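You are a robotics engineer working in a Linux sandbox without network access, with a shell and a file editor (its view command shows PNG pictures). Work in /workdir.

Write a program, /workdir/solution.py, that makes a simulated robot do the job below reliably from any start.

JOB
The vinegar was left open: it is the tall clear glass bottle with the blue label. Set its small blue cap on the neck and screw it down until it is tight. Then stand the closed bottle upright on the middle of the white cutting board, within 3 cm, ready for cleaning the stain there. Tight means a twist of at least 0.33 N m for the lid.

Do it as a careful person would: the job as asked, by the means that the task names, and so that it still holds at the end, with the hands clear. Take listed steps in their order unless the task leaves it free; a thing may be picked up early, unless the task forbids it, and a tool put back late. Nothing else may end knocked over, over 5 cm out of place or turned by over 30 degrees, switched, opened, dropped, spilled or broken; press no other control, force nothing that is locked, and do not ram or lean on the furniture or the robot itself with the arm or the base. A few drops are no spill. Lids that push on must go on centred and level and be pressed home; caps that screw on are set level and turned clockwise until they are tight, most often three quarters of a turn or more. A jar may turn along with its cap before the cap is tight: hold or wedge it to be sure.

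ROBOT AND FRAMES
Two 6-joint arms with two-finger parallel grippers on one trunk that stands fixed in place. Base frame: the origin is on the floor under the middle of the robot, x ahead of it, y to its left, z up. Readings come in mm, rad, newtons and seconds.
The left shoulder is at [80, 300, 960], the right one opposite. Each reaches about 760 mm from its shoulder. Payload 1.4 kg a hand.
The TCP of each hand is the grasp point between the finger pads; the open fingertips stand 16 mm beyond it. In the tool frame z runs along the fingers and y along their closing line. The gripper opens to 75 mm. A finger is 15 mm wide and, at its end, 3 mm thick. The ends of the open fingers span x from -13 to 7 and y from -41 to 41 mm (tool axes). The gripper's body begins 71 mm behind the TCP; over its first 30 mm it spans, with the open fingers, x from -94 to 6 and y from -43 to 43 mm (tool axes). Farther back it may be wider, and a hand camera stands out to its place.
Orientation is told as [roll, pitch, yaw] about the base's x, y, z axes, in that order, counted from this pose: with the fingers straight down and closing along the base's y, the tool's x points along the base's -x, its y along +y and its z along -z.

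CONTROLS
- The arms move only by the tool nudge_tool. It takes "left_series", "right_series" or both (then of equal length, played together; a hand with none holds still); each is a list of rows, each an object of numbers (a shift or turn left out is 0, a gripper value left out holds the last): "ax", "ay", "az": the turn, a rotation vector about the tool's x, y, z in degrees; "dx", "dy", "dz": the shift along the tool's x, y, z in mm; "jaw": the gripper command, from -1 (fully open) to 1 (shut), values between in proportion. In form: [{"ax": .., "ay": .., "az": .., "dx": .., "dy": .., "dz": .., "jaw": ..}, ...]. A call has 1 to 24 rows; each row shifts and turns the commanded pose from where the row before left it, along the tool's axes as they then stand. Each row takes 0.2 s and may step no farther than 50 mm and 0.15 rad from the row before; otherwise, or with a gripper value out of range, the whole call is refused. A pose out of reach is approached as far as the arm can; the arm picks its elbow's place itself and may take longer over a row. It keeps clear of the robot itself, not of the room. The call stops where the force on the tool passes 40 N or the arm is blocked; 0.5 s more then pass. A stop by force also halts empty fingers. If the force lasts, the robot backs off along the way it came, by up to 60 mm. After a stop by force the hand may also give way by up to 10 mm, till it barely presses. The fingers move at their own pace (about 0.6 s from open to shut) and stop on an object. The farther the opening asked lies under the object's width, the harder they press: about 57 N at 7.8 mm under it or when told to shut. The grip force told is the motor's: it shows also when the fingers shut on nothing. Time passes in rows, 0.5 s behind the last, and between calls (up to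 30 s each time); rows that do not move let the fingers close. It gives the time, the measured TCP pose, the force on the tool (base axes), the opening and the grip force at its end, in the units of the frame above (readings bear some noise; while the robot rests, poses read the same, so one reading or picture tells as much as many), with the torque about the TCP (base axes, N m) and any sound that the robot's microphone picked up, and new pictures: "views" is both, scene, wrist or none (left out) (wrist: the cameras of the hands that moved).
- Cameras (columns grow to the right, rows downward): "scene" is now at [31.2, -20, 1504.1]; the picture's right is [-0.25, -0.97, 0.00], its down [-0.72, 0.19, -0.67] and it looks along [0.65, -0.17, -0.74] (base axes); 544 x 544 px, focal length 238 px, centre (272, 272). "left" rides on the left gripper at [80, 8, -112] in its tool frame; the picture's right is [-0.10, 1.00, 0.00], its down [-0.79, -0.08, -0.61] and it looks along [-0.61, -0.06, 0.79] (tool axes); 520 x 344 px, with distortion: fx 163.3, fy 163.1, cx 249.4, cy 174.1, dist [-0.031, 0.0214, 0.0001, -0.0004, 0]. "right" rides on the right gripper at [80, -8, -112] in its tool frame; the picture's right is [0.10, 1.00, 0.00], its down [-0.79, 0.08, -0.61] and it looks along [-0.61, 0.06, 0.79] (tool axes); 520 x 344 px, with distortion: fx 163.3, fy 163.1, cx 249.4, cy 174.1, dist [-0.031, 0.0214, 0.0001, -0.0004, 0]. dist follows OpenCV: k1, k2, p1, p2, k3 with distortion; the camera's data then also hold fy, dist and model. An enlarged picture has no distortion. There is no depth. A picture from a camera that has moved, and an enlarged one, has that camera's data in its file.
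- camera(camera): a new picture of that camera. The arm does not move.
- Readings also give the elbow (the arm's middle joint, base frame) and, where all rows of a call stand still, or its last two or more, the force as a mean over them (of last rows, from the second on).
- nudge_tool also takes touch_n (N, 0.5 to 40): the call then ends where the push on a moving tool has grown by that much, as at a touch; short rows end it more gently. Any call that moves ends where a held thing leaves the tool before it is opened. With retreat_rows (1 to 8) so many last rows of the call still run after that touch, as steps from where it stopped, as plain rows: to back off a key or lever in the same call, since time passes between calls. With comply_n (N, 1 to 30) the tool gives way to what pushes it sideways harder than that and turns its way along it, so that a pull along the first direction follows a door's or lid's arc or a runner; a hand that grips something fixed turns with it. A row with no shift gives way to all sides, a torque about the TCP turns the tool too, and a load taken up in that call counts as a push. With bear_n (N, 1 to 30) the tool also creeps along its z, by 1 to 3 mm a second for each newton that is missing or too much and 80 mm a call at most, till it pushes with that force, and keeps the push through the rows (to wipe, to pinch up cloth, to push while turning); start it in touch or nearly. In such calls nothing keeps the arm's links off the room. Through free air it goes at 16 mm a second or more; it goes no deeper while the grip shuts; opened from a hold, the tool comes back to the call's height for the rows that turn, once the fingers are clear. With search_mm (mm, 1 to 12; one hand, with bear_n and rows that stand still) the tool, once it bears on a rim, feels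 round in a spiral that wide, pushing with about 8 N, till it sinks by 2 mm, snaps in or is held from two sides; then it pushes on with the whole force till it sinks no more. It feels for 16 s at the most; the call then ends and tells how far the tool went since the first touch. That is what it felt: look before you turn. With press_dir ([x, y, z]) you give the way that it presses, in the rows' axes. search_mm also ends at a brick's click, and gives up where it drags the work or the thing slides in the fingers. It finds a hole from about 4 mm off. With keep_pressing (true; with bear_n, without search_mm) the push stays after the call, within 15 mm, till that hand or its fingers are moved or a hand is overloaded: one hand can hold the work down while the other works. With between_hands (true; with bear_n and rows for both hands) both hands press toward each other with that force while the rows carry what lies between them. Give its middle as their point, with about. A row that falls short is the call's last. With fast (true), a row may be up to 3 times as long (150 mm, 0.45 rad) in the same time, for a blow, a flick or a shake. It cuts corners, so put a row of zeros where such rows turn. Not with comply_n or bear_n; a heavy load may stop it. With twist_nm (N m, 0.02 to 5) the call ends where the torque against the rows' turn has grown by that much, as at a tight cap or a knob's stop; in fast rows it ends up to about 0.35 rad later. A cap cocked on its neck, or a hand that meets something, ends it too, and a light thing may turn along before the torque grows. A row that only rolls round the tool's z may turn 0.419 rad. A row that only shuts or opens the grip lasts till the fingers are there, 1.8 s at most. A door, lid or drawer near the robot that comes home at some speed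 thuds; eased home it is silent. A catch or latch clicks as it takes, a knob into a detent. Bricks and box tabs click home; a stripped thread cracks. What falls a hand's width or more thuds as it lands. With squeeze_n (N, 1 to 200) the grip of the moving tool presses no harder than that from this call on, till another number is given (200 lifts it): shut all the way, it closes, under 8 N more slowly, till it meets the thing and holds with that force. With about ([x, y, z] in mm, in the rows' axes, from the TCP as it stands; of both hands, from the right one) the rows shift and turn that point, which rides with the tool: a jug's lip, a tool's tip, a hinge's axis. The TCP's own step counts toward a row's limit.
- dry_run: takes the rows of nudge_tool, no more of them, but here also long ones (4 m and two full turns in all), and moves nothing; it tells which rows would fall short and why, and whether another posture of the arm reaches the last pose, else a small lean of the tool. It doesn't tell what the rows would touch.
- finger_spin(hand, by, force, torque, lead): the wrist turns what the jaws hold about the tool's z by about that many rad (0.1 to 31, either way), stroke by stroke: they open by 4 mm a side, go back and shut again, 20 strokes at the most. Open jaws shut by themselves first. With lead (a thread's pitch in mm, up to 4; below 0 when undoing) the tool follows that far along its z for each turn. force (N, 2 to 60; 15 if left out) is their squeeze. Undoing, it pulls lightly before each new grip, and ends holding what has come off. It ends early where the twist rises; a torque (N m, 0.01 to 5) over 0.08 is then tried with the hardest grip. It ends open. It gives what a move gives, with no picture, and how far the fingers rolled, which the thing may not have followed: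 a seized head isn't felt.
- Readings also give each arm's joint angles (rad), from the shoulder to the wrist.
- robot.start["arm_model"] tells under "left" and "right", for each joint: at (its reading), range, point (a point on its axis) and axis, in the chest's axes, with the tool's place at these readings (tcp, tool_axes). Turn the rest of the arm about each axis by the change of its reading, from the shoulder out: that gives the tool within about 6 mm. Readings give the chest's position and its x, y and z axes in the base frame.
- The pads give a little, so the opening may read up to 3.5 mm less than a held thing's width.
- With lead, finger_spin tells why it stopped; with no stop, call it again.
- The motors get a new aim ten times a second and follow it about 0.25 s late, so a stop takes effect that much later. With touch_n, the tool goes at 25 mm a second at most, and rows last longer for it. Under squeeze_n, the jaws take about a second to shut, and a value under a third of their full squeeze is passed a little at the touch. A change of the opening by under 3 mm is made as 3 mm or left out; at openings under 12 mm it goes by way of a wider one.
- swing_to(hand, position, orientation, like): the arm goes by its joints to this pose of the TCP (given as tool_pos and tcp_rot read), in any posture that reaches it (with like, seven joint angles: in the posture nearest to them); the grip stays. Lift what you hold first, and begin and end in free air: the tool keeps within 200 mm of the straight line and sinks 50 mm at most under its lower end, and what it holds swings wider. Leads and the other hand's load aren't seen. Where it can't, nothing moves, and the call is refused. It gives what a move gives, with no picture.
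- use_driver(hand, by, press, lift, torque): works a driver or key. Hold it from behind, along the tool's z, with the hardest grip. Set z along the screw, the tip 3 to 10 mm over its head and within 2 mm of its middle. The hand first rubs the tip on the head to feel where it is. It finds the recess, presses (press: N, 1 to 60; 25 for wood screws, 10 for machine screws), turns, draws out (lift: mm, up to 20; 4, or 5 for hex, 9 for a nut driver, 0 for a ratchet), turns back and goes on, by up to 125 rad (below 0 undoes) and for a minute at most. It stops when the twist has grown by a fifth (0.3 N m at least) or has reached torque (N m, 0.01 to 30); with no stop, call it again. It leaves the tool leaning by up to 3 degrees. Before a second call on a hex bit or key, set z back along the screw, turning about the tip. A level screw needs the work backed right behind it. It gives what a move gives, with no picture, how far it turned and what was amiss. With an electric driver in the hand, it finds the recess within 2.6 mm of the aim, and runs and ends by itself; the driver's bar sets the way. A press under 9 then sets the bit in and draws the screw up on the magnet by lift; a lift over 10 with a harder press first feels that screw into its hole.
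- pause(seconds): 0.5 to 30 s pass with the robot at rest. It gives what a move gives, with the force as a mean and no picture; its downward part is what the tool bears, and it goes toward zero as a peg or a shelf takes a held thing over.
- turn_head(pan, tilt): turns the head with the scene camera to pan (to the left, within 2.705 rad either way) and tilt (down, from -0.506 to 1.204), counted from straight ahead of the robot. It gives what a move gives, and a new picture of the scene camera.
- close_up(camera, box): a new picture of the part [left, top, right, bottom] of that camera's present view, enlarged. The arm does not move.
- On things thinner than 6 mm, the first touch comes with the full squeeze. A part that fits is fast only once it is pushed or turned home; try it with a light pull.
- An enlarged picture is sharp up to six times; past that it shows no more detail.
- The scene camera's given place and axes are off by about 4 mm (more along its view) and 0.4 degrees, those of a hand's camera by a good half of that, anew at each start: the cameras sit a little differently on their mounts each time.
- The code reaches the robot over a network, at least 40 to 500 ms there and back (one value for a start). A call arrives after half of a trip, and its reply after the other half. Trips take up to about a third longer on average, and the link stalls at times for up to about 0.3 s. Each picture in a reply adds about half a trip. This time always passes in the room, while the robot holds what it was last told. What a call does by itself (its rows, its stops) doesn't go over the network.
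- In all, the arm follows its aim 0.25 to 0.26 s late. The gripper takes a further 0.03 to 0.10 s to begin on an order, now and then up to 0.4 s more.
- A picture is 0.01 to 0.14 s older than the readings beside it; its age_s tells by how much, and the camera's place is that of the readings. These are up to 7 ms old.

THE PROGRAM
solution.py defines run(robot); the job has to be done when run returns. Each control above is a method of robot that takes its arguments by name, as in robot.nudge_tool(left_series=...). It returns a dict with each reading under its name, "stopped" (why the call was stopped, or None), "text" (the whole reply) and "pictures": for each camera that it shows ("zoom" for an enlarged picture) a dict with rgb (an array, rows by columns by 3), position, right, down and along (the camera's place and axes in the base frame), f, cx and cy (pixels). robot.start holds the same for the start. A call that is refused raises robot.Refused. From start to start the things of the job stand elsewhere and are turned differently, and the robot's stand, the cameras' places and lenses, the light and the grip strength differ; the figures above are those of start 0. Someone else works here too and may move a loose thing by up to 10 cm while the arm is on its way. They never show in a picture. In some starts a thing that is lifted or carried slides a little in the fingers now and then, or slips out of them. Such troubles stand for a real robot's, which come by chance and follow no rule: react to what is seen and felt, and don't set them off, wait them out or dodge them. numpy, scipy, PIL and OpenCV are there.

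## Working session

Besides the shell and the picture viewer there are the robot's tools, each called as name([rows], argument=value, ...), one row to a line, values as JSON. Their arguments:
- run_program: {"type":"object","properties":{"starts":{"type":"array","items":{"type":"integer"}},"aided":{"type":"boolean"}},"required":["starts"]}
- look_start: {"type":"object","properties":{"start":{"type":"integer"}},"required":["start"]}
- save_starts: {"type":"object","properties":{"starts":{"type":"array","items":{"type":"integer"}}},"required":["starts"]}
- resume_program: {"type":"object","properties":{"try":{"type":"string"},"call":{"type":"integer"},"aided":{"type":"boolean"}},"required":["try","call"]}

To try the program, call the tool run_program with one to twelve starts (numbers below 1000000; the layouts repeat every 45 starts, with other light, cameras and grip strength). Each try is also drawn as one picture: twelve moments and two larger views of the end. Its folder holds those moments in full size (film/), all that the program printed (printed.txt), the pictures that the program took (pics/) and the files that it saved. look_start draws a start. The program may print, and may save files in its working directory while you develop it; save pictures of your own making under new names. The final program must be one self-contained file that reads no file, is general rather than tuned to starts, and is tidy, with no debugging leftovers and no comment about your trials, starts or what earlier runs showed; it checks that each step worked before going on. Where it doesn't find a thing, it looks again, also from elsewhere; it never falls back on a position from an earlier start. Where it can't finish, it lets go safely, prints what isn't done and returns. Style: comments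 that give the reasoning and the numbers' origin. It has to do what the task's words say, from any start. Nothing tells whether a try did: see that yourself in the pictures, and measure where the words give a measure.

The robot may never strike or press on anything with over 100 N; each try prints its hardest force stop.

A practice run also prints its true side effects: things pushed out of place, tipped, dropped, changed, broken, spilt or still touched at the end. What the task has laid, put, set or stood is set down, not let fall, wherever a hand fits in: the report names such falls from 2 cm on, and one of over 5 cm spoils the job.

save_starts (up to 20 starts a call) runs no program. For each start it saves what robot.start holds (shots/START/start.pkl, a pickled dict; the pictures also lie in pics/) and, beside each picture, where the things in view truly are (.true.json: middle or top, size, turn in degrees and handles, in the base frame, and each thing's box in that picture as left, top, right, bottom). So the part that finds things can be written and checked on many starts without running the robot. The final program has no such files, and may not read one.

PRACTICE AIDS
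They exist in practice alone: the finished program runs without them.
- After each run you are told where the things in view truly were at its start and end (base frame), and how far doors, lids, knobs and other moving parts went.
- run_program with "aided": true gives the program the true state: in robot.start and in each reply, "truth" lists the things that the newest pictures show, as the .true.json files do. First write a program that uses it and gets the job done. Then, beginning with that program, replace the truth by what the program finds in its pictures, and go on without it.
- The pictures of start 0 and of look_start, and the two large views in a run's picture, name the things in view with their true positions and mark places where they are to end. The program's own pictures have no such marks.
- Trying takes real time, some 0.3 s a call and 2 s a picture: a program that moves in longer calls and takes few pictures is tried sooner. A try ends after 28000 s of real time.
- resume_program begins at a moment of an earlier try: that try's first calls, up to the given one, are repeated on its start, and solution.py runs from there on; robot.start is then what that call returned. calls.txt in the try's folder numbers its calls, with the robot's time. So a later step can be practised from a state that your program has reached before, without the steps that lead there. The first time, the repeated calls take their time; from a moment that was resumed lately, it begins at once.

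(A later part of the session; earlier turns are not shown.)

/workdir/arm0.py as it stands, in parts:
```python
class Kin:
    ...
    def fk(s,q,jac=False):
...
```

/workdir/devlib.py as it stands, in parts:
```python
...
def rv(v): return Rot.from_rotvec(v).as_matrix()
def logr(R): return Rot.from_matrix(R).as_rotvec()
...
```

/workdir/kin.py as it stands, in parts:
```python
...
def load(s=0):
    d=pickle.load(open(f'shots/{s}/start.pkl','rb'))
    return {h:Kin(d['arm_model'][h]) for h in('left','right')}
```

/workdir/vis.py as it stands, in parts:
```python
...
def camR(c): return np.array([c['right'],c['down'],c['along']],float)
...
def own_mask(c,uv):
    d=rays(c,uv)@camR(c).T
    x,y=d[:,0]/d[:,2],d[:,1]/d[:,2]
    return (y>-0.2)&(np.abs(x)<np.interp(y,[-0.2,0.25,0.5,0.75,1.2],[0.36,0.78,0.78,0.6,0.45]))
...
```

run_program(starts=[1,6,4], aided=true)

```text
start 1: the program ran to its end; ended at 90 s after 116 calls; force stops 0; side effects: none; picture: runs/006_start1/film.png
truly, at the start (base frame, mm): condiment bottle middle [546.0, 32.0, 966.0], turned -79.0 degrees; board top [588.0, -198.0, 861.0], turned -101.0 degrees; lid middle [570.0, 180.0, 859.0], turned -90.0 degrees; plastic board middle [588.0, -198.0, 855.0], turned -101.0 degrees; top drawer unit drawer middle [773.0, -340.0, 726.0], slid to 0.0 (shut 0.0, open 663.0)
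truly, at the end (base frame, mm): condiment bottle middle [546.0, 32.0, 966.0], turned -79.0 degrees; lid middle [570.0, 180.0, 859.0], turned -90.0 degrees; plastic board middle [588.0, -198.0, 855.0], turned -101.0 degrees; mug middle [810.0, -20.0, 897.0], turned 110.0 degrees
truly, parts that move: top drawer unit drawer slides from 0 (shut) to 663 (open) mm: 0 at the start, 0 to 0 on the way, 0 at the end; kettle switch turns from 0 (shut) to 14 (open) degrees: 0 at the start, 0 to 0 on the way, 0 at the end
 -9 -25  11   5   3] F[0.8, 0.2, -3.2] T[-0.02, -0.03, -0.03] o75.0 
62.8 fine left p[ 548.3   34.7 1142.4] e[-1.39 -0.91 10.56] a[-0.58 -1.03 -0.15] sg[-1  1 -1  1 -1 -1] lag[ -7  -3 -22  11  -6  -1] F[-0.3, -0.6, -0.3] T[-0.01, -0.06, 0.03] o75.0 
63.6   again left p[ 549.1   36.6 1138.7] e[-0.59  0.99  6.86] a[-0.68 -0.52 -0.21] sg[-1 -1  1 -1 -1  1] lag[-4  2 -6  3  2  5] F[4.7, -3.9, 3.0] T[0.06, 0.02, 0.04] o75.0 
64.5 fine left p[ 544.2   31.4 1135.5] e[-0.89  2.55  6.76] a[-0.48 -0.59  0.26] sg[ 1  1  1 -1  1  1] lag[ 5  8 -1 -1  4  2] F[0.9, -0.6, -0.3] T[0.03, 0.04, -0.02] o75.0 
65.3   again left p[ 544.3   28.2 1126.9] e[-0.79 -0.65 -1.84] a[ 0.01  0.15 -0.11] sg[ 1  1  1 -1 -1 -1] lag[  2  14 -27  11   1  -4] F[-5.2, 5.7, -5.4] T[-0.06, -0.12, 0.08] o75.0 
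68.6 c left p[ 451.4  299.3 1135.6] e[ 1.4 -0.7  5.6] a[ 0.05 -0.72  0.51] sg[-1 -1  1  1 -1 -1] lag[-12  -2  -5  19 -15  -9] F[4.3, -2.0, 3.7] T[-0.03, -0.06, 0.08] o75.0 
70.4 c right p[ 399.3 -300.1  979.4] e[-0.7 -0.1 -0.6] a[0.   0.29 0.  ] sg[ 1  1 -1  1 -1  1] lag[  4   8 -11   5  -4   4] F[-8.3, -0.3, -4.1] T[-0.03, -0.09, 0.04] o75.0 
73.1 c right p[ 399.6 -249.6  959.6] e[-0.4  0.4 -0.4] a[-0.07  0.18 -0.12] sg[ 1 -1  1 -1 -1 -1] lag[  2 -12  11 -10  -6  -7] F[5.4, -0.7, 1.6] T[-0.04, 0.09, -0.07] o75.0 
75.1 c right p[ 430.  -200.3  969.2] e[ 0.  -0.3 -0.8] a[-0.2  -0.17 -0.13] sg[ 1 -1  1 -1  1  1] lag[  1 -10   5  -3  -2   4] F[4.4, 0.0, 0.8] T[-0.05, 0.12, 0.14] o75.0 
77.9 c right p[ 449.9 -150.2  977.5] e[-0.1 -0.2 -2.5] a[-0.23  0.47 -0.12] sg[-1  1  1 -1 -1  1] lag[ -5   5   9 -12  -9   5] F[-0.6, -0.1, 3.6] T[-0.11, 0.11, -0.02] o75.0 
80.0 c right p[446.4 -51.7 969.9] e[-0.01 -0.14 -0.1 ] a[0.02 0.02 0.05] sg[ 1  1 -1 -1  1  1] lag[  3   6 -11  -9   2   5] F[-2.9, -3.0, -0.5] T[-0.07, -0.01, 0.07] o75.0 
82.2 c right p[482.5 -58.3 966.3] e[-0.41 -0.19  1.3 ] a[ 0.24 -0.15  0.  ] sg[-1  1 -1  1 -1 -1] lag[ -4  10 -14  12  -6  -9] F[-1.5, 1.0, 0.5] T[0.0, 0.01, -0.04] o75.0 
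84.0 c right p[506.1 -24.9 965.5] e[0.25 0.44 0.5 ] a[-0.17 -0.05  0.19] sg[ 1  1 -1  1  1  1] lag[ 2  8 -7  2  4  9] F[-4.9, -2.4, 0.1] T[0.01, -0.07, 0.02] o75.0 
87.0 c right p[459.8 -17.8 998.9] e[ 0.4  0.2 -1.1] a[0.17 0.32 0.07] sg[ 1 -1  1 -1  1  1] lag[  4 -13  10 -11   6   2] F[3.5, 2.0, -0.2] T[-0.08, 0.04, 0.06] o75.0 
89.0 c right p[ 486.2   -2.5 1040.3] e[0.82 0.5  0.3 ] a[ 0.19 -0.12 -0.21] sg[-1  1 -1  1 -1 -1] lag[ -5   4  -7  11 -11 -10] F[-3.5, -2.3, -1.0] T[0.08, -0.07, -0.05] o75.0

start 6: the program ran to its end; ended at 138 s after 114 calls; force stops 0; side effects: none; picture: runs/006_start6/film.png
truly, at the start (base frame, mm): condiment bottle middle [520.0, 38.0, 966.0], turned -81.0 degrees; board top [590.0, -180.0, 861.0], turned -90.0 degrees; lid middle [570.0, 180.0, 859.0], turned -90.0 degrees; plastic board middle [590.0, -180.0, 855.0], turned -90.0 degrees; top drawer unit drawer middle [773.0, -340.0, 726.0], slid to 0.0 (shut 0.0, open 663.0); left pot cupboard door middle [489.0, 409.0, 460.0], turned to 0.0 degrees (shut 0.0, open 108.0)
truly, at the end (base frame, mm): condiment bottle middle [520.0, 38.0, 966.0], turned -81.0 degrees; lid middle [570.0, 180.0, 859.0], turned -90.0 degrees; plastic board middle [590.0, -180.0, 855.0], turned -90.0 degrees; mug middle [810.0, -20.0, 897.0], turned 110.0 degrees
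truly, parts that move: top drawer unit drawer slides from 0 (shut) to 663 (open) mm: 0 at the start, 0 to 0 on the way, 0 at the end; left pot cupboard door turns from 0 (shut) to 108 (open) degrees: 0 at the start, 0 to 0 on the way, 0 at the end; kettle switch turns from 0 (shut) to 14 (open) degrees: 0 at the start, 0 to 0 on the way, 0 at the end
 0 -1  1] lag[  1 -16  -1   1  -4   6] F[-3.9, 4.8, -6.4] T[0.01, -0.05, 0.04] o75.0 
92.2 fine left p[ 523.5   41.8 1132.8] e[-0.19  0.19  0.96] a[-0.05  0.01 -0.09] sg[-1  1 -1 -1 -1 -1] lag[ 2  9  3  2 -1  1] F[-1.9, 1.6, 0.1] T[0.04, -0.02, 0.05] o75.0 
93.4   again left p[ 522.3   42.4 1132.9] e[-1.39  0.79  1.06] a[-0.02  0.08  0.01] sg[ 0  0  1 -1  1  0] lag[ 3  1 -1 -3  7  1] F[-5.8, 7.1, -6.1] T[-0.02, 0.01, -0.09] o75.0 
94.7 fine left p[ 521.2   35.5 1130.1] e[2.11 0.65 1.36] a[ 0.12 -0.18  0.17] sg[1 1 1 0 1 1] lag[ 7  0 17 -4  5  9] F[2.9, -2.4, 3.1] T[0.05, 0.06, -0.08] o75.0 
96.1   again left p[ 519.5   35.7 1128.1] e[ 0.41  0.85 -0.64] a[-0.   0.2  0. ] sg[ 1 -1  1 -1 -1  1] lag[  9 -16  12  -4   2   7] F[7.9, -8.8, 7.4] T[0.13, 0.05, -0.02] o75.0 
99.5 c left p[ 449.5  298.6 1132.6] e[-0.5 -1.4  2.6] a[-0.24 -0.2   0.28] sg[-1 -1  1  1 -1 -1] lag[ -5 -14  17  -3  -8  -8] F[3.5, -1.1, 1.9] T[-0.01, -0.06, 0.04] o75.0 
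102.2 c right p[ 399.8 -302.4  979.9] e[-0.2 -2.4 -0.1] a[ 0.    0.17 -0.23] sg[-1  1 -1  1  1  1] lag[ 3  8 -8  5  4  7] F[-8.7, 0.3, -2.9] T[0.01, -0.07, -0.01] o75.0 
105.7 c right p[ 399.4 -251.   959. ] e[-0.6 -1.  -1. ] a[-0.05  0.13 -0.12] sg[ 1 -1  1 -1 -1 -1] lag[  6 -10   6  -7  -4  -3] F[3.7, -0.7, 1.3] T[-0.03, 0.08, -0.09] o75.0 
108.7 c right p[ 430.9 -199.7  969.2] e[ 0.9  0.3 -0.8] a[-0.07  0.18 -0.  ] sg[ 1 -1  1 -1  1  1] lag[  5 -16  12  -9   3   6] F[6.4, 1.1, 2.0] T[-0.05, 0.06, -0.01] o75.0 
112.9 c right p[ 449.6 -150.1  977.5] e[-0.4 -0.1 -2.5] a[-0.18  0.36 -0.17] sg[-1  1  1 -1 -1  1] lag[ -2   5   9 -10  -9   6] F[0.1, 0.2, 1.6] T[-0.06, 0.01, -0.04] o75.0 
116.3 c right p[422.1 -43.4 970.4] e[1.69 2.16 0.4 ] a[ 0.11 -0.13  0.22] sg[ 1  1 -1 -1  1  1] lag[ 4 -3  0 -5  6  6] F[-3.0, -2.5, -0.9] T[0.01, -0.02, 0.04] o75.0 
121.0 c right p[454.7 -51.1 967.1] e[-2.21  1.01  2.1 ] a[ 0.2  -0.01 -0.01] sg[-1  1 -1  1 -1 -1] lag[ -6  11  -9   6 -11  -9] F[-4.0, -0.7, 1.8] T[-0.07, 0.08, -0.08] o75.0 
125.2 c right p[479.3 -19.  967.1] e[-0.55  0.34  2.1 ] a[ 0.11 -0.24  0.31] sg[ 1  1 -1  1  1  1] lag[ 5 11 -6  5 11  8] F[-4.3, -2.7, -0.3] T[0.0, -0.07, 0.08] o75.0 
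130.6 c right p[ 433.4  -12.6 1001.7] e[ 0.  -0.6  1.7] a[ 0.03  0.25 -0.21] sg[ 1 -1  1 -1  1  1] lag[  5  -6  14 -22   5   3] F[3.3, 1.3, -2.3] T[-0.02, -0.06, 0.08] o75.0 
135.1 c right p[ 459.5    3.7 1040. ] e[0.12 0.7  0.  ] a[-0.09 -0.02  0.26] sg[-1  1 -1  1 -1 -1] lag[-3  8 -4  4 -5 -5] F[-5.8, -2.9, -0.3] T[0.11, -0.07, -0.05] o75.0

start 4: the program ran to its end; ended at 94 s after 116 calls; force stops 0; side effects: none; picture: runs/006_start4/film.png
truly, at the start (base frame, mm): condiment bottle middle [540.0, 31.0, 966.0], turned 73.0 degrees; board top [567.0, -228.0, 861.0], turned -101.0 degrees; plastic board middle [567.0, -228.0, 855.0], turned -101.0 degrees; lid middle [570.0, 130.0, 859.0], turned -90.0 degrees; top drawer unit drawer middle [773.0, -390.0, 726.0], slid to 0.0 (shut 0.0, open 663.0); left pot cupboard door middle [489.0, 359.0, 460.0], turned to 0.0 degrees (shut 0.0, open 108.0)
truly, at the end (base frame, mm): condiment bottle middle [540.0, 31.0, 966.0], turned 73.0 degrees; board top [567.0, -228.0, 861.0], turned -101.0 degrees; lid middle [570.0, 130.0, 859.0], turned -90.0 degrees; plastic board middle [567.0, -228.0, 855.0], turned -101.0 degrees; mug middle [810.0, -70.0, 897.0], turned 110.0 degrees
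truly, parts that move: top drawer unit drawer slides from 0 (shut) to 663 (open) mm: 0 at the start, 0 to 0 on the way, 0 at the end; left pot cupboard door turns from 0 (shut) to 108 (open) degrees: 0 at the start, 0 to 0 on the way, 0 at the end; kettle switch turns from 0 (shut) to 14 (open) degrees: 0 at the start, 0 to 0 on the way, 0 at the end
] lag[  2 -10  17  -9   8   4] F[2.4, -1.2, 0.8] T[0.01, 0.06, -0.04] o75.0 
65.3 fine left p[ 542.2   36.7 1123.4] e[-1.49  2.09 -8.44] a[0.95 0.97 0.04] sg[-1  1  1 -1 -1 -1] lag[ -2  31 -50  21   1   2] F[-5.2, 5.5, -4.7] T[0.0, 0.0, 0.04] o75.0 
66.1   again left p[ 545.    33.2 1129.3] e[ 1.31 -1.41 -2.54] a[ 0.02 -0.09  0.01] sg[ 0  1 -1  1  0  1] lag[  0  22 -29  12   2   4] F[0.6, 0.2, 0.6] T[0.04, 0.05, 0.01] o75.0 
67.0 fine left p[ 540.2   28.8 1129. ] e[1.11 0.95 0.26] a[-0.07 -0.11 -0.08] sg[ 1  0 -1  1  1  1] lag[  7  13 -36  18  10   9] F[5.9, -6.3, 5.3] T[0.14, 0.07, -0.03] o75.0 
67.9   again left p[ 539.4   26.6 1129.9] e[ 0.31 -1.25  1.16] a[-0.17 -0.02  0.22] sg[ 1  1 -1  1  1  1] lag[  4   1  15 -14   6  -1] F[-0.1, -0.9, 0.5] T[0.03, 0.08, -0.05] o75.0 
71.2 c left p[ 451.1  300.9 1144.9] e[ 1.1  0.9 14.9] a[-0.04 -2.09  0.41] sg[-1 -1  1  1 -1 -1] lag[-2 -2 -3  0 -5 -2] F[4.2, -2.2, 3.8] T[-0.06, 0.07, 0.11] o75.0 
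73.0 c right p[ 399.8 -299.3  980.5] e[-0.2  0.7  0.5] a[ 0.    0.17 -0.23] sg[ 0  1 -1  1  1  1] lag[-1  8 -5  2  4 -1] F[-6.6, -0.3, -3.0] T[0.05, -0.05, 0.03] o75.0 
75.8 c right p[ 399.7 -249.3  959.5] e[-0.3  0.7 -0.5] a[-0.01  0.32  0.04] sg[ 1 -1  1 -1 -1 -1] lag[  2 -14  14 -13  -4  -5] F[3.3, 0.9, 1.8] T[0.01, 0.03, -0.05] o75.0 
77.8 c right p[ 429.9 -201.1  970.4] e[-0.1 -1.1  0.4] a[-0.27 -0.2   0.19] sg[ 1 -1  1 -1  1  1] lag[  5 -10  10 -10   4   8] F[3.9, -0.4, 1.3] T[-0.02, 0.07, 0.05] o75.0 
80.7 c right p[ 450.5 -151.8  978. ] e[ 0.5 -1.8 -2. ] a[-0.18  0.36 -0.29] sg[-1  1  1 -1 -1  1] lag[  0   5  12 -15  -6   6] F[0.3, 0.4, 2.2] T[-0.06, 0.1, 0.01] o75.0 
82.9 c right p[439.5 -51.5 970.4] e[-0.91  1.06  0.4 ] a[0.21 0.02 0.08] sg[ 1  1 -1 -1  1  1] lag[  1   8  -9 -11   3   2] F[-2.4, -2.0, -0.7] T[-0.04, 0.04, 0.03] o75.0 
85.3 c right p[476.3 -58.8 965.5] e[-0.61  0.31  0.5 ] a[ 0.14 -0.3   0.08] sg[-1  1 -1  1 -1 -1] lag[ -2   9 -13  14  -4  -5] F[-5.2, -1.1, -0.4] T[-0.02, -0.01, -0.03] o75.0 
87.3 c right p[500.6 -25.7 966.9] e[0.75 0.64 1.9 ] a[-0.09 -0.44  0.34] sg[ 1  1 -1  1  1  1] lag[ 2  8 -5  7  8 11] F[-6.1, -2.9, 0.2] T[0.02, -0.09, 0.05] o75.0 
90.5 c right p[452.9 -18.8 998. ] e[-0.5  0.2 -2. ] a[ 0.07  0.27 -0.1 ] sg[ 1 -1  1 -1  1  1] lag[  1 -14   9 -10   3   4] F[4.0, 0.7, -0.5] T[-0.07, 0.05, 0.04] o75.0 
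92.6 c right p[ 477.    -1.3 1040.1] e[-2.38  2.7   0.1 ] a[-0.04  0.08  0.19] sg[-1  1 -1  1 -1 -1] lag[-11  10  -7   5 -10  -6] F[-3.9, -3.3, -1.5] T[0.11, -0.07, -0.03] o75.0
```

```bash
cd /workdir/runs; grep -c unreach 006_*/printed.txt; grep -E ' n left|fine|again' 006_start6/printed.txt | sed -E 's/ F\[.*//; s/ left p\[[^]]*\]//; s/ +/ /g' | head -34
```

```text
006_start1/printed.txt:0
006_start4/printed.txt:0
006_start6/printed.txt:0
35.7 n e[ 0.9 0. -1.2] a[ 0.2 0.08 -0.21] sg[ 1 1 -1 1 1 1] lag[ 3 13 -15 15 6 10]
39.5 n e[ 0.2 -0.7 -3.3] a[-0.04 0.03 -0.02] sg[-1 -1 1 -1 -1 -1] lag[ -3 -11 -2 2 -5 -8]
43.4 n e[ 0.3 -0.5 -2.6] a[ 0.5 0.24 -0.01] sg[-1 1 -1 1 -1 -1] lag[-5 8 -9 6 -9 -3]
47.5 n e[-0.4 0.9 0.9] a[-0.2 -0.06 0.02] sg[-1 1 -1 1 -1 -1] lag[ -2 15 -16 13 -4 -7]
50.8 n e[ 1.1 -0.7 0.1] a[0.05 0.05 0.3 ] sg[-1 -1 1 -1 -1 1] lag[ -5 -14 9 -5 -13 6]
55.4 n e[ 0. 2. -1.4] a[0.01 0.32 0.13] sg[ 1 1 -1 1 1 1] lag[ 7 15 -18 7 7 4]
59.8 n e[ 1.1 -0.1 1. ] a[ 0.04 -0.21 -0.39] sg[ 1 1 -1 1 1 1] lag[ 7 16 -21 22 14 16]
63.0 n e[0.9 0.8 1.7] a[-0.22 0.15 0.05] sg[-1 1 -1 1 -1 1] lag[-1 7 5 0 -5 9]
65.8 fine e[0.11 0.1 0.46] a[ 0.12 0. -0.24] sg[-1 1 -1 1 -1 -1] lag[-2 13 -8 11 -4 1]
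67.0 fine e[ 0.58 -1.5 -1.67] a[0.21 0.26 0.07] sg[-1 -1 1 -1 -1 -1] lag[ -4 -27 26 -18 -7 -5]
68.2 again e[-0.22 -0.3 0.03] a[0.03 0.09 0.12] sg[-1 -1 1 -1 -1 -1] lag[ -4 -26 28 -22 -8 -8]
69.5 fine e[-0.55 -0.35 0.31] a[0.04 0.22 0.33] sg[ 1 1 -1 1 1 1] lag[ 5 -2 22 -16 7 0]
70.7 fine e[ 0.47 -0.73 -2.16] a[ 0.02 0.21 -0.06] sg[ 0 -1 1 -1 -1 -1] lag[ 1 -28 23 -18 -5 -7]
71.9 again e[ 0.27 1.07 -0.36] a[0.27 0.1 0. ] sg[ 0 -1 0 0 1 -1] lag[ 2 -26 15 -12 8 -2]
73.1 fine e[-0.48 0.63 2.87] a[-0.55 -0.36 -0.14] sg[ 0 -1 1 -1 -1 1] lag[ 2 -13 11 -6 -1 4]
74.3 again e[-0.98 -0.27 1.07] a[ 0.05 -0.2 -0.22] sg[ 1 1 -1 1 1 0] lag[ 3 12 -3 4 8 5]
75.5 fine e[ 1.9 0.62 -4.38] a[ 0.21 0.26 -0.05] sg[-1 -1 1 -1 -1 0] lag[ 0 -19 0 3 1 5]
76.8 again e[ 0.8 -0.18 1.72] a[-0.03 -0.34 0.04] sg[ 1 0 -1 1 1 1] lag[ 4 -6 7 4 5 8]
78.0 fine e[1.16 1.06 0.36] a[-0.24 -0.04 0.01] sg[ 1 1 1 -1 1 1] lag[ 8 11 4 2 11 7]
79.2 again e[ 0.66 0.66 -1.34] a[ 0.16 0.07 -0.03] sg[ 1 1 -1 1 1 0] lag[ 8 11 -3 9 10 5]
80.3 fine e[ 0.24 0.81 -3.07] a[0.2 0.38 0. ] sg[-1 -1 -1 1 -1 -1] lag[ 1 -18 -9 8 2 -4]
81.5 again e[-0.96 -0.29 3.73] a[-0.21 -0.15 -0.05] sg[ 1 0 -1 1 1 0] lag[ 6 -6 13 -5 10 -1]
82.7 fine e[ 1.09 -0.94 -2.54] a[-0.08 0.01 0.14] sg[ 1 1 -1 1 1 1] lag[7 7 2 5 8 3]
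83.9 again e[-0.81 1.56 3.96] a[ 0.08 -0.31 0.01] sg[ 0 -1 -1 1 -1 -1] lag[ 4 -13 6 1 -2 1]
85.0 fine e[ 1.16 0. -0.31] a[ 0.19 -0.04 0.15] sg[-1 -1 1 -1 -1 1] lag[ 1 -22 14 -3 -4 6]
86.2 again e[-0.44 -0.5 -0.51] a[ 0.14 -0.05 0.04] sg[ 0 -1 1 -1 -1 1] lag[ 1 -19 7 1 -7 5]
87.4 fine e[-0.46 -0.33 0.66] a[-0.11 -0.06 0.15] sg[ 1 0 1 -1 0 1] lag[ 5 -7 14 -6 -1 0]
88.6 again e[-0.06 -0.03 -2.14] a[-0.08 0.12 -0.21] sg[-1 -1 1 -1 -1 -1] lag[ 1 -11 -8 9 0 1]
89.7 fine e[-0.76 -0.36 -3.17] a[ 0.56 0.35 -0.07] sg[ 1 0 -1 1 1 1] lag[ 3 -4 -3 2 6 5]
91.0 again e[ 0.04 0.54 -1.27] a[0.31 0.17 0.05] sg[-1 -1 -1 0 -1 1] lag[ 1 -16 -1 1 -4 6]
92.2 fine e[-0.19 0.19 0.96] a[-0.05 0.01 -0.09] sg[-1 1 -1 -1 -1 -1] lag[ 2 9 3 2 -1 1]
93.4 again e[-1.39 0.79 1.06] a[-0.02 0.08 0.01] sg[ 0 0 1 -1 1 0] lag[ 3 1 -1 -3 7 1]
94.7 fine e[2.11 0.65 1.36] a[ 0.12 -0.18 0.17] sg[1 1 1 0 1 1] lag[ 7 0 17 -4 5 9]
96.1 again e[ 0.41 0.85 -0.64] a[-0. 0.2 0. ] sg[ 1 -1 1 -1 -1 1] lag[ 9 -16 12 -4 2 7]
```

```bash
cd /workdir; cat > cal1.py <<'E'
import sys
exec(open('devlib.py').read()); exec(open('vis.py').read()); exec(open('e2.py').read()); exec(open('arm0.py').read())
def rays(c,uv):
    uv=np.atleast_2d(uv).astype(float)
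    d=(uv-[c['cx'],c['cy']])/[c['f'],c.get('fy',c['f'])]
    if c.get('dist') is not None:
        k1,k2,p1,p2,k3=c['dist']; rd_=np.linalg.norm(d,axis=1); r=np.linspace(0,2.2,200)
        d=d*(np.interp(rd_,r*(1+k1*r**2+k2*r**4+k3*r**6),r)/np.maximum(rd_,1e-9))[:,None]
        x,y=d.T; r2=x*x+y*y; d=d-np.c_[2*p1*x*y+p2*(r2+2*x*x),p1*(r2+2*y*y)+2*p2*x*y]
    d=np.c_[d,np.ones(len(d))]@camR(c)
    return d/np.linalg.norm(d,axis=1)[:,None]
def lines(c):
    f=cv2.GaussianBlur(c['rgb'].astype(np.float32),(0,0),0.6); f=255*(f/255)**0.7
    out=[]
    for g in (f.mean(2)*1.0,128+3*cv2.GaussianBlur(f[...,0]-f[...,1],(0,0),0.8)):
        L=cv2.createLineSegmentDetector(cv2.LSD_REFINE_STD,0.8,0.6,1.0).detect(np.clip(g,0,255).astype(np.uint8))[0]
        if L is not None: out.append(L.reshape(-1,4)+0.5)
    L=np.vstack(out); ln=np.hypot(*(L[:,2:]-L[:,:2]).T); k=(ln>15)&~own_mask(c,(L[:,:2]+L[:,2:])/2)
    L,ln=L[k],ln[k]
    a,b=rays(c,L[:,:2]),rays(c,L[:,2:])
    n=np.cross(a,b); n/=np.linalg.norm(n,axis=1)[:,None]
    m=a+b; m/=np.linalg.norm(m,axis=1)[:,None]
    return n,m,ln,L
def refine(n,m,ln,R,prior=0.1,s0=0.012):
    sig=0.003+0.3/ln; Rp=R
    for it in range(12):
        r=(n@R.T)/np.sqrt(np.maximum(1-(m@R.T)**2,0.05)); ax=np.abs(r).argmin(1); e=r[np.arange(len(r)),ax]
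        s=np.hypot(sig,s0*0.6**it); w=1/s**2/(1+(e/s)**2/2)**2
        AA=R[ax]; J=np.cross(n,AA)/np.sqrt(np.maximum(1-(m*AA).sum(1)**2,0.05))[:,None]
        H=(J*w[:,None]).T@J
        R=R@rv(-np.linalg.solve(H+np.eye(3)/prior**2,(J*w[:,None]).T@e+logr(Rp.T@R)/prior**2))
    return R,H,ax,np.abs(e)<2*s
def coarse(n,m,ln,rng=9):
    g=np.radians(np.arange(-rng,rng+.1,1.0)); G=np.stack(np.meshgrid(g,g,g),-1).reshape(-1,3)
    Rs=Rot.from_rotvec(G).as_matrix(); sig=0.003+0.3/ln
    r=np.abs(np.einsum('nk,gak->gna',n,Rs))/np.sqrt(np.maximum(1-np.einsum('nk,gak->gna',m,Rs)**2,0.05))
    return Rs[(np.exp(-0.5*(r.min(2)/np.hypot(sig,0.012))**2)*ln).sum(1).argmax()]
if __name__=='__main__':
  for run in sys.argv[1:]:
    log=pickle.load(open(f'runs/{run}/log.pkl','rb')); st=log[0][1]
    for h in('left','right'):
        K=Kin(st['arm_model'][h],st['chest position']); obs=[]; last=st
        for tag,r in log:
            if 'left_tool_pos' in r: last=r
            if tag=='wide' and h in r['pictures']:
                c=r['pictures'][h]; n,m,ln,L=lines(c); R,H,ax,ok=refine(n,m,ln,coarse(n,m,ln))
                q=np.array(last[h+'_joint angles'])[K.idx]; p,Rt,J,P=K.fk(q,True)
                obs.append((q,logr(R),H,J[3:],Rt,(n,m,ln),p))
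        x=np.zeros(9); W=np.ones(len(obs))
        for it in range(10):
            A=np.diag(1/np.radians([1,1,1,3,3,3,.25,.25,.25])**2); b=np.zeros(9)
            for w,(q,e,H,J,Rt,_,p) in zip(W,obs):
                G=np.c_[J,Rt]; Hh=np.linalg.inv(np.linalg.inv(H)+np.eye(3)*np.radians(0.3)**2)*w; A+=G.T@Hh@G; b+=G.T@Hh@e
            x=np.linalg.solve(A,b)
            W=np.array([1/(1+(np.linalg.norm(e-np.c_[J,Rt]@x)/0.015)**2) for q,e,H,J,Rt,_,p in obs])
        print(run,h,np.degrees(x))
        for q,e,H,J,Rt,sg,p in obs:
            pr=np.c_[J,Rt]@x; R2,H2,_,_=refine(*sg,rv(pr),0.02)
            print('  ',np.round(np.degrees(q)).astype(int),'tool',np.degrees(Rt.T@logr(R2)),'res',np.degrees(Rt.T@(logr(R2)-pr)),'free %.1f sd %.2f'%(np.degrees(np.linalg.norm(e-logr(R2))),np.degrees(np.linalg.eigvalsh(H2)[0]**-0.5)))
E
python3 cal1.py 006_start1 006_start6
```

```text
006_start1 left [-0.12 -0.55 -0.55 -4.92  0.95  3.06  0.09  0.03 -0.02]
   [ 0 26 92 61 90  0] tool [-1.03 -6.3  -3.23] res [-0.13 -0.32 -0.07] free 0.0 sd 0.14
   [ 0 26 74 81 90  0] tool [-0.95 -6.21 -3.25] res [-0.09 -0.22 -0.03] free 0.0 sd 0.15
   [  7   3 107  46  85 -12] tool [-2.3 -5.8 -2.9] res [-0.21 -0.14 -0.24] free 0.0 sd 0.16
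   [ 11  -6 124  17  91   1] tool [-0.95 -6.17 -3.36] res [-0.08 -0.17 -0.13] free 0.0 sd 0.16
   [  9 -13 139 -11  98   4] tool [-0.14 -5.9  -4.11] res [ 0.44  0.08 -0.18] free 0.1 sd 0.16
   [ 20   5 124 -13 109   9] tool [ 0.16 -5.48 -4.99] res [0.26 0.28 0.05] free 0.0 sd 0.21
   [ 18  17 118 -19 106   8] tool [-0.07 -5.55 -4.68] res [0.09 0.27 0.14] free 0.0 sd 0.18
   [ 17  23  98  10 103  11] tool [ 0.13 -5.83 -4.63] res [-0.05  0.08 -0.16] free 0.1 sd 0.33
   [  5  22  99  11  72 -16] tool [-2.53 -5.02 -1.27] res [-0.01  0.15 -0.02] free 0.0 sd 0.19
   [ 14  -8 100  24 102   6] tool [-0.33 -6.41 -4.37] res [ 0.03 -0.49  0.02] free 0.1 sd 0.20
   [ 40  43  30  58 138  31] tool [ 2.93 -3.08 -8.35] res [ 1.7   0.83 -0.75] free 3.7 sd 0.41
   [ 35  24  64  31 112  11] tool [ 0.16 -5.38 -4.89] res [0.04 0.24 0.51] free 0.0 sd 0.15
   [27 21 67 27 83 -3] tool [-1.34 -5.47 -2.4 ] res [-0.01  0.41  0.02] free 0.0 sd 0.20
   [ 20  29  53  39  54 -20] tool [-2.64 -3.78 -0.53] res [-0.09  0.46 -0.92] free 2.9 sd 0.25
   [18 19 81  2 49 -9] tool [-1.81 -4.48  1.17] res [-0.15 -0.19  0.31] free 0.7 sd 0.22
   [ 32  12  91  -3 102   2] tool [-1.02 -5.89 -4.29] res [-0.26 -0.01  0.1 ] free 0.0 sd 0.15
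   [ 43  25  71  11 146  15] tool [-0.13 -3.66 -7.84] res [-0.07 -0.2   0.25] free 0.0 sd 0.22
   [ 40  43  28  59 138  31] tool [ 3.14 -4.49 -8.66] res [ 1.88 -0.56 -1.08] free 3.0 sd 0.29
006_start1 right [ 0.04 -0.35 -0.35 -3.11  1.14  1.75  0.05 -0.13  0.01]
   [ 0 27 94 61 90  0] tool [ 1.25 -4.2   1.85] res [ 0.04 -0.27  0.11] free 0.0 sd 0.17
   [ 0 25 74 81 90  0] tool [ 1.37 -4.32  1.79] res [ 0.18 -0.39  0.07] free 0.0 sd 0.19
   [  7   3 107  46  85 -11] tool [ 2.12 -4.08  1.37] res [ 0.22 -0.47 -0.  ] free 0.0 sd 0.26
   [ 14  -5 121  19  86  -4] tool [ 1.71 -4.06  1.48] res [ 0.26 -0.24  0.03] free 0.0 sd 0.22
   [ 14  -6 143 -30  69  -6] tool [ 1.38 -3.75  0.34] res [-0.13 -0.19 -0.08] free 0.0 sd 0.13
   [ 29   4 136 -35  80  -3] tool [ 1.54 -3.44  1.14] res [0.21 0.37 0.08] free 0.1 sd 0.15
   [ 29   4 136 -35  80  -3] tool [ 1.29 -3.55  1.16] res [-0.05  0.26  0.1 ] free 0.1 sd 0.14
   [ 19  13 125 -30  56 -10] tool [ 1.78 -3.25 -0.34] res [ 0.08 -0.24  0.05] free 0.0 sd 0.18
   [ 19  13 125 -30  56 -10] tool [ 1.56 -3.11 -0.63] res [-0.14 -0.09 -0.24] free 0.3 sd 0.21
   [ 23  20 117 -28  59 -10] tool [ 1.69 -2.81 -0.17] res [0.02 0.35 0.04] free 0.0 sd 0.16
   [ 23  20 117 -28  59 -10] tool [ 1.73 -2.97 -0.06] res [0.06 0.19 0.15] free 0.1 sd 0.19
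   [ 38   8 134 -47  98   1] tool [ 0.77 -3.55  1.64] res [-0.32  0.37 -0.61] free 0.2 sd 0.14
   [ 38   8 134 -47  98   1] tool [ 1.08 -3.8   2.  ] res [-0.01  0.12 -0.25] free 0.7 sd 0.14
   [ 37   9 122 -36  97   1] tool [ 1.02 -3.87  2.16] res [-0.08  0.04 -0.08] free 0.0 sd 0.31
   [ 37   9 122 -36  97   1] tool [ 0.83 -3.94  2.34] res [-0.28 -0.03  0.1 ] free 0.0 sd 0.28
006_start6 left [ 0.43  0.29  0.29  2.61  2.95 -2.27  0.15 -0.18  0.02]
   [ 0 27 93 60 90  0] tool [-3.04  2.73  2.49] res [-0.26 -0.29 -0.25] free 0.1 sd 0.16
   [ 0 25 73 81 90  0] tool [-2.79  2.82  2.59] res [ 0.02 -0.19 -0.13] free 0.0 sd 0.16
   [  7   3 107  46  85 -11] tool [-2.3   3.82  2.05] res [-0.36  0.3  -0.34] free 0.0 sd 0.13
   [ 11  -6 124  17  91   1] tool [-2.57  3.36  2.47] res [-0.04  0.38 -0.16] free 0.0 sd 0.14
   [  9 -13 139 -11  98   4] tool [-2.28  2.65  2.7 ] res [ 0.34 -0.12 -0.21] free 0.0 sd 0.20
   [ 21   6 124 -14 109   9] tool [-2.71  2.49  3.7 ] res [0.13 0.13 0.21] free 0.3 sd 0.39
   [ 18  16 118 -19 106   8] tool [-2.67  2.67  3.13] res [ 0.13  0.22 -0.24] free 0.5 sd 0.34
   [ 17  23  99  10 103  11] tool [-2.91  2.32  3.29] res [0.11 0.01 0.01] free 0.0 sd 0.29
   [  6  23  98  12  71 -16] tool [-1.48  4.16  1.43] res [ 0.04  0.61 -0.12] free 3.0 sd 0.17
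   [ 14  -8 100  24 102   6] tool [-2.7   2.9   2.89] res [ 0.01  0.28 -0.27] free 0.0 sd 0.21
   [ 42  32  47  51 139  32] tool [-3.06 -0.65  5.34] res [ 0.02 -0.66  0.45] free 0.1 sd 0.22
   [ 36  17  72  28 114  12] tool [-2.45  2.18  4.03] res [0.49 0.09 0.29] free 0.1 sd 0.18
   [28 15 76 25 84 -3] tool [-2.39  3.41  2.6 ] res [-0.16  0.25  0.47] free 0.0 sd 0.19
   [ 20  21  65  34  55 -19] tool [-1.84  2.74  1.77] res [-0.44 -0.51  1.14] free 1.7 sd 0.22
   [19 13 90  1 50 -9] tool [-2.61  2.23  1.13] res [-0.64 -0.45  0.83] free 1.8 sd 0.30
   [ 33   7  98  -4 103   3] tool [-2.43  2.87  3.29] res [0.08 0.08 0.19] free 0.1 sd 0.16
   [ 44  20  79  10 147  16] tool [-2.68  0.15  5.08] res [ 0.06 -0.52  0.03] free 0.0 sd 0.18
   [ 41  33  45  53 139  33] tool [-3.08 -0.31  5.01] res [-0.   -0.29  0.13] free 0.1 sd 0.22
006_start6 right [-0.33  0.41  0.41  3.7  -0.69  2.48 -0.03 -0.06  0.02]
   [ 0 27 93 59 90  0] tool [-0.71  3.78  2.74] res [ 0.03 -0.68 -0.12] free 0.0 sd 0.19
   [ 0 25 73 81 90  0] tool [-1.03  3.68  2.38] res [-0.3  -0.78 -0.44] free 0.0 sd 0.16
   [  7   3 107  46  85 -12] tool [-1.28  4.09  3.38] res [ 0.2  -0.12  0.16] free 0.2 sd 0.24
   [ 14  -4 120  20  86  -5] tool [-0.8   4.26  3.25] res [ 0.05 -0.12  0.17] free 0.0 sd 0.25
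   [ 14  -6 143 -30  70  -6] tool [-0.76  4.35  4.25] res [0.07 0.26 0.09] free 0.0 sd 0.13
   [ 33   0 140 -35  83  -2] tool [-0.55  4.52  3.38] res [0.   0.11 0.23] free 0.3 sd 0.16
   [ 33   0 140 -35  83  -2] tool [-0.45  4.31  3.25] res [ 0.11 -0.1   0.11] free 0.0 sd 0.15
   [ 22   8 131 -32  58  -9] tool [-1.08  3.79  5.07] res [-0.06  0.16  0.11] free 0.0 sd 0.16
   [ 22   8 131 -32  58  -9] tool [-1.08  3.66  4.92] res [-0.06  0.04 -0.03] free 0.0 sd 0.16
   [ 25  15 122 -31  61  -8] tool [-1.11  3.96  4.77] res [-0.13  0.21  0.  ] free 0.0 sd 0.14
   [ 25  15 122 -31  61  -8] tool [-1.    3.85  4.82] res [-0.02  0.09  0.04] free 0.0 sd 0.14
   [ 42   4 138 -47 102   1] tool [-0.15  4.37  1.45] res [ 0.16 -0.02 -0.17] free 0.0 sd 0.16
   [ 42   4 138 -47 102   1] tool [-0.21  4.49  1.59] res [ 0.09  0.1  -0.03] free 0.0 sd 0.14
   [ 41   6 126 -36 100   1] tool [-0.52  4.5   1.59] res [-0.19  0.1  -0.14] free 0.0 sd 0.13
   [ 41   6 126 -36 100   1] tool [-0.54  4.48  1.64] res [-0.21  0.08 -0.09] free 0.0 sd 0.15
```

```bash
cd /workdir; python3 - <<'E'
import pickle,cv2,numpy as np
ims=[]
for run,sel in (('006_start1',(1,3,6,7,8,10,12,15,18,19)),('006_start4',(3,7,8,9,10,14,19,20,22,24))):
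    log=pickle.load(open(f'runs/{run}/log.pkl','rb'))
    z=[r['pictures']['zoom']['rgb'] for t,r in log if t=='zoom']
    for i in sel:
        im=cv2.resize(z[i][:,:,::-1],(400,266),interpolation=cv2.INTER_AREA).copy(); cv2.putText(im,str(i),(3,14),0,0.5,(0,255,255)); ims.append(im)
cv2.imwrite('/tmp/m.png',np.vstack([np.hstack(ims[i:i+4]) for i in range(0,20,4)]))
E
```

```text
(no output)
```

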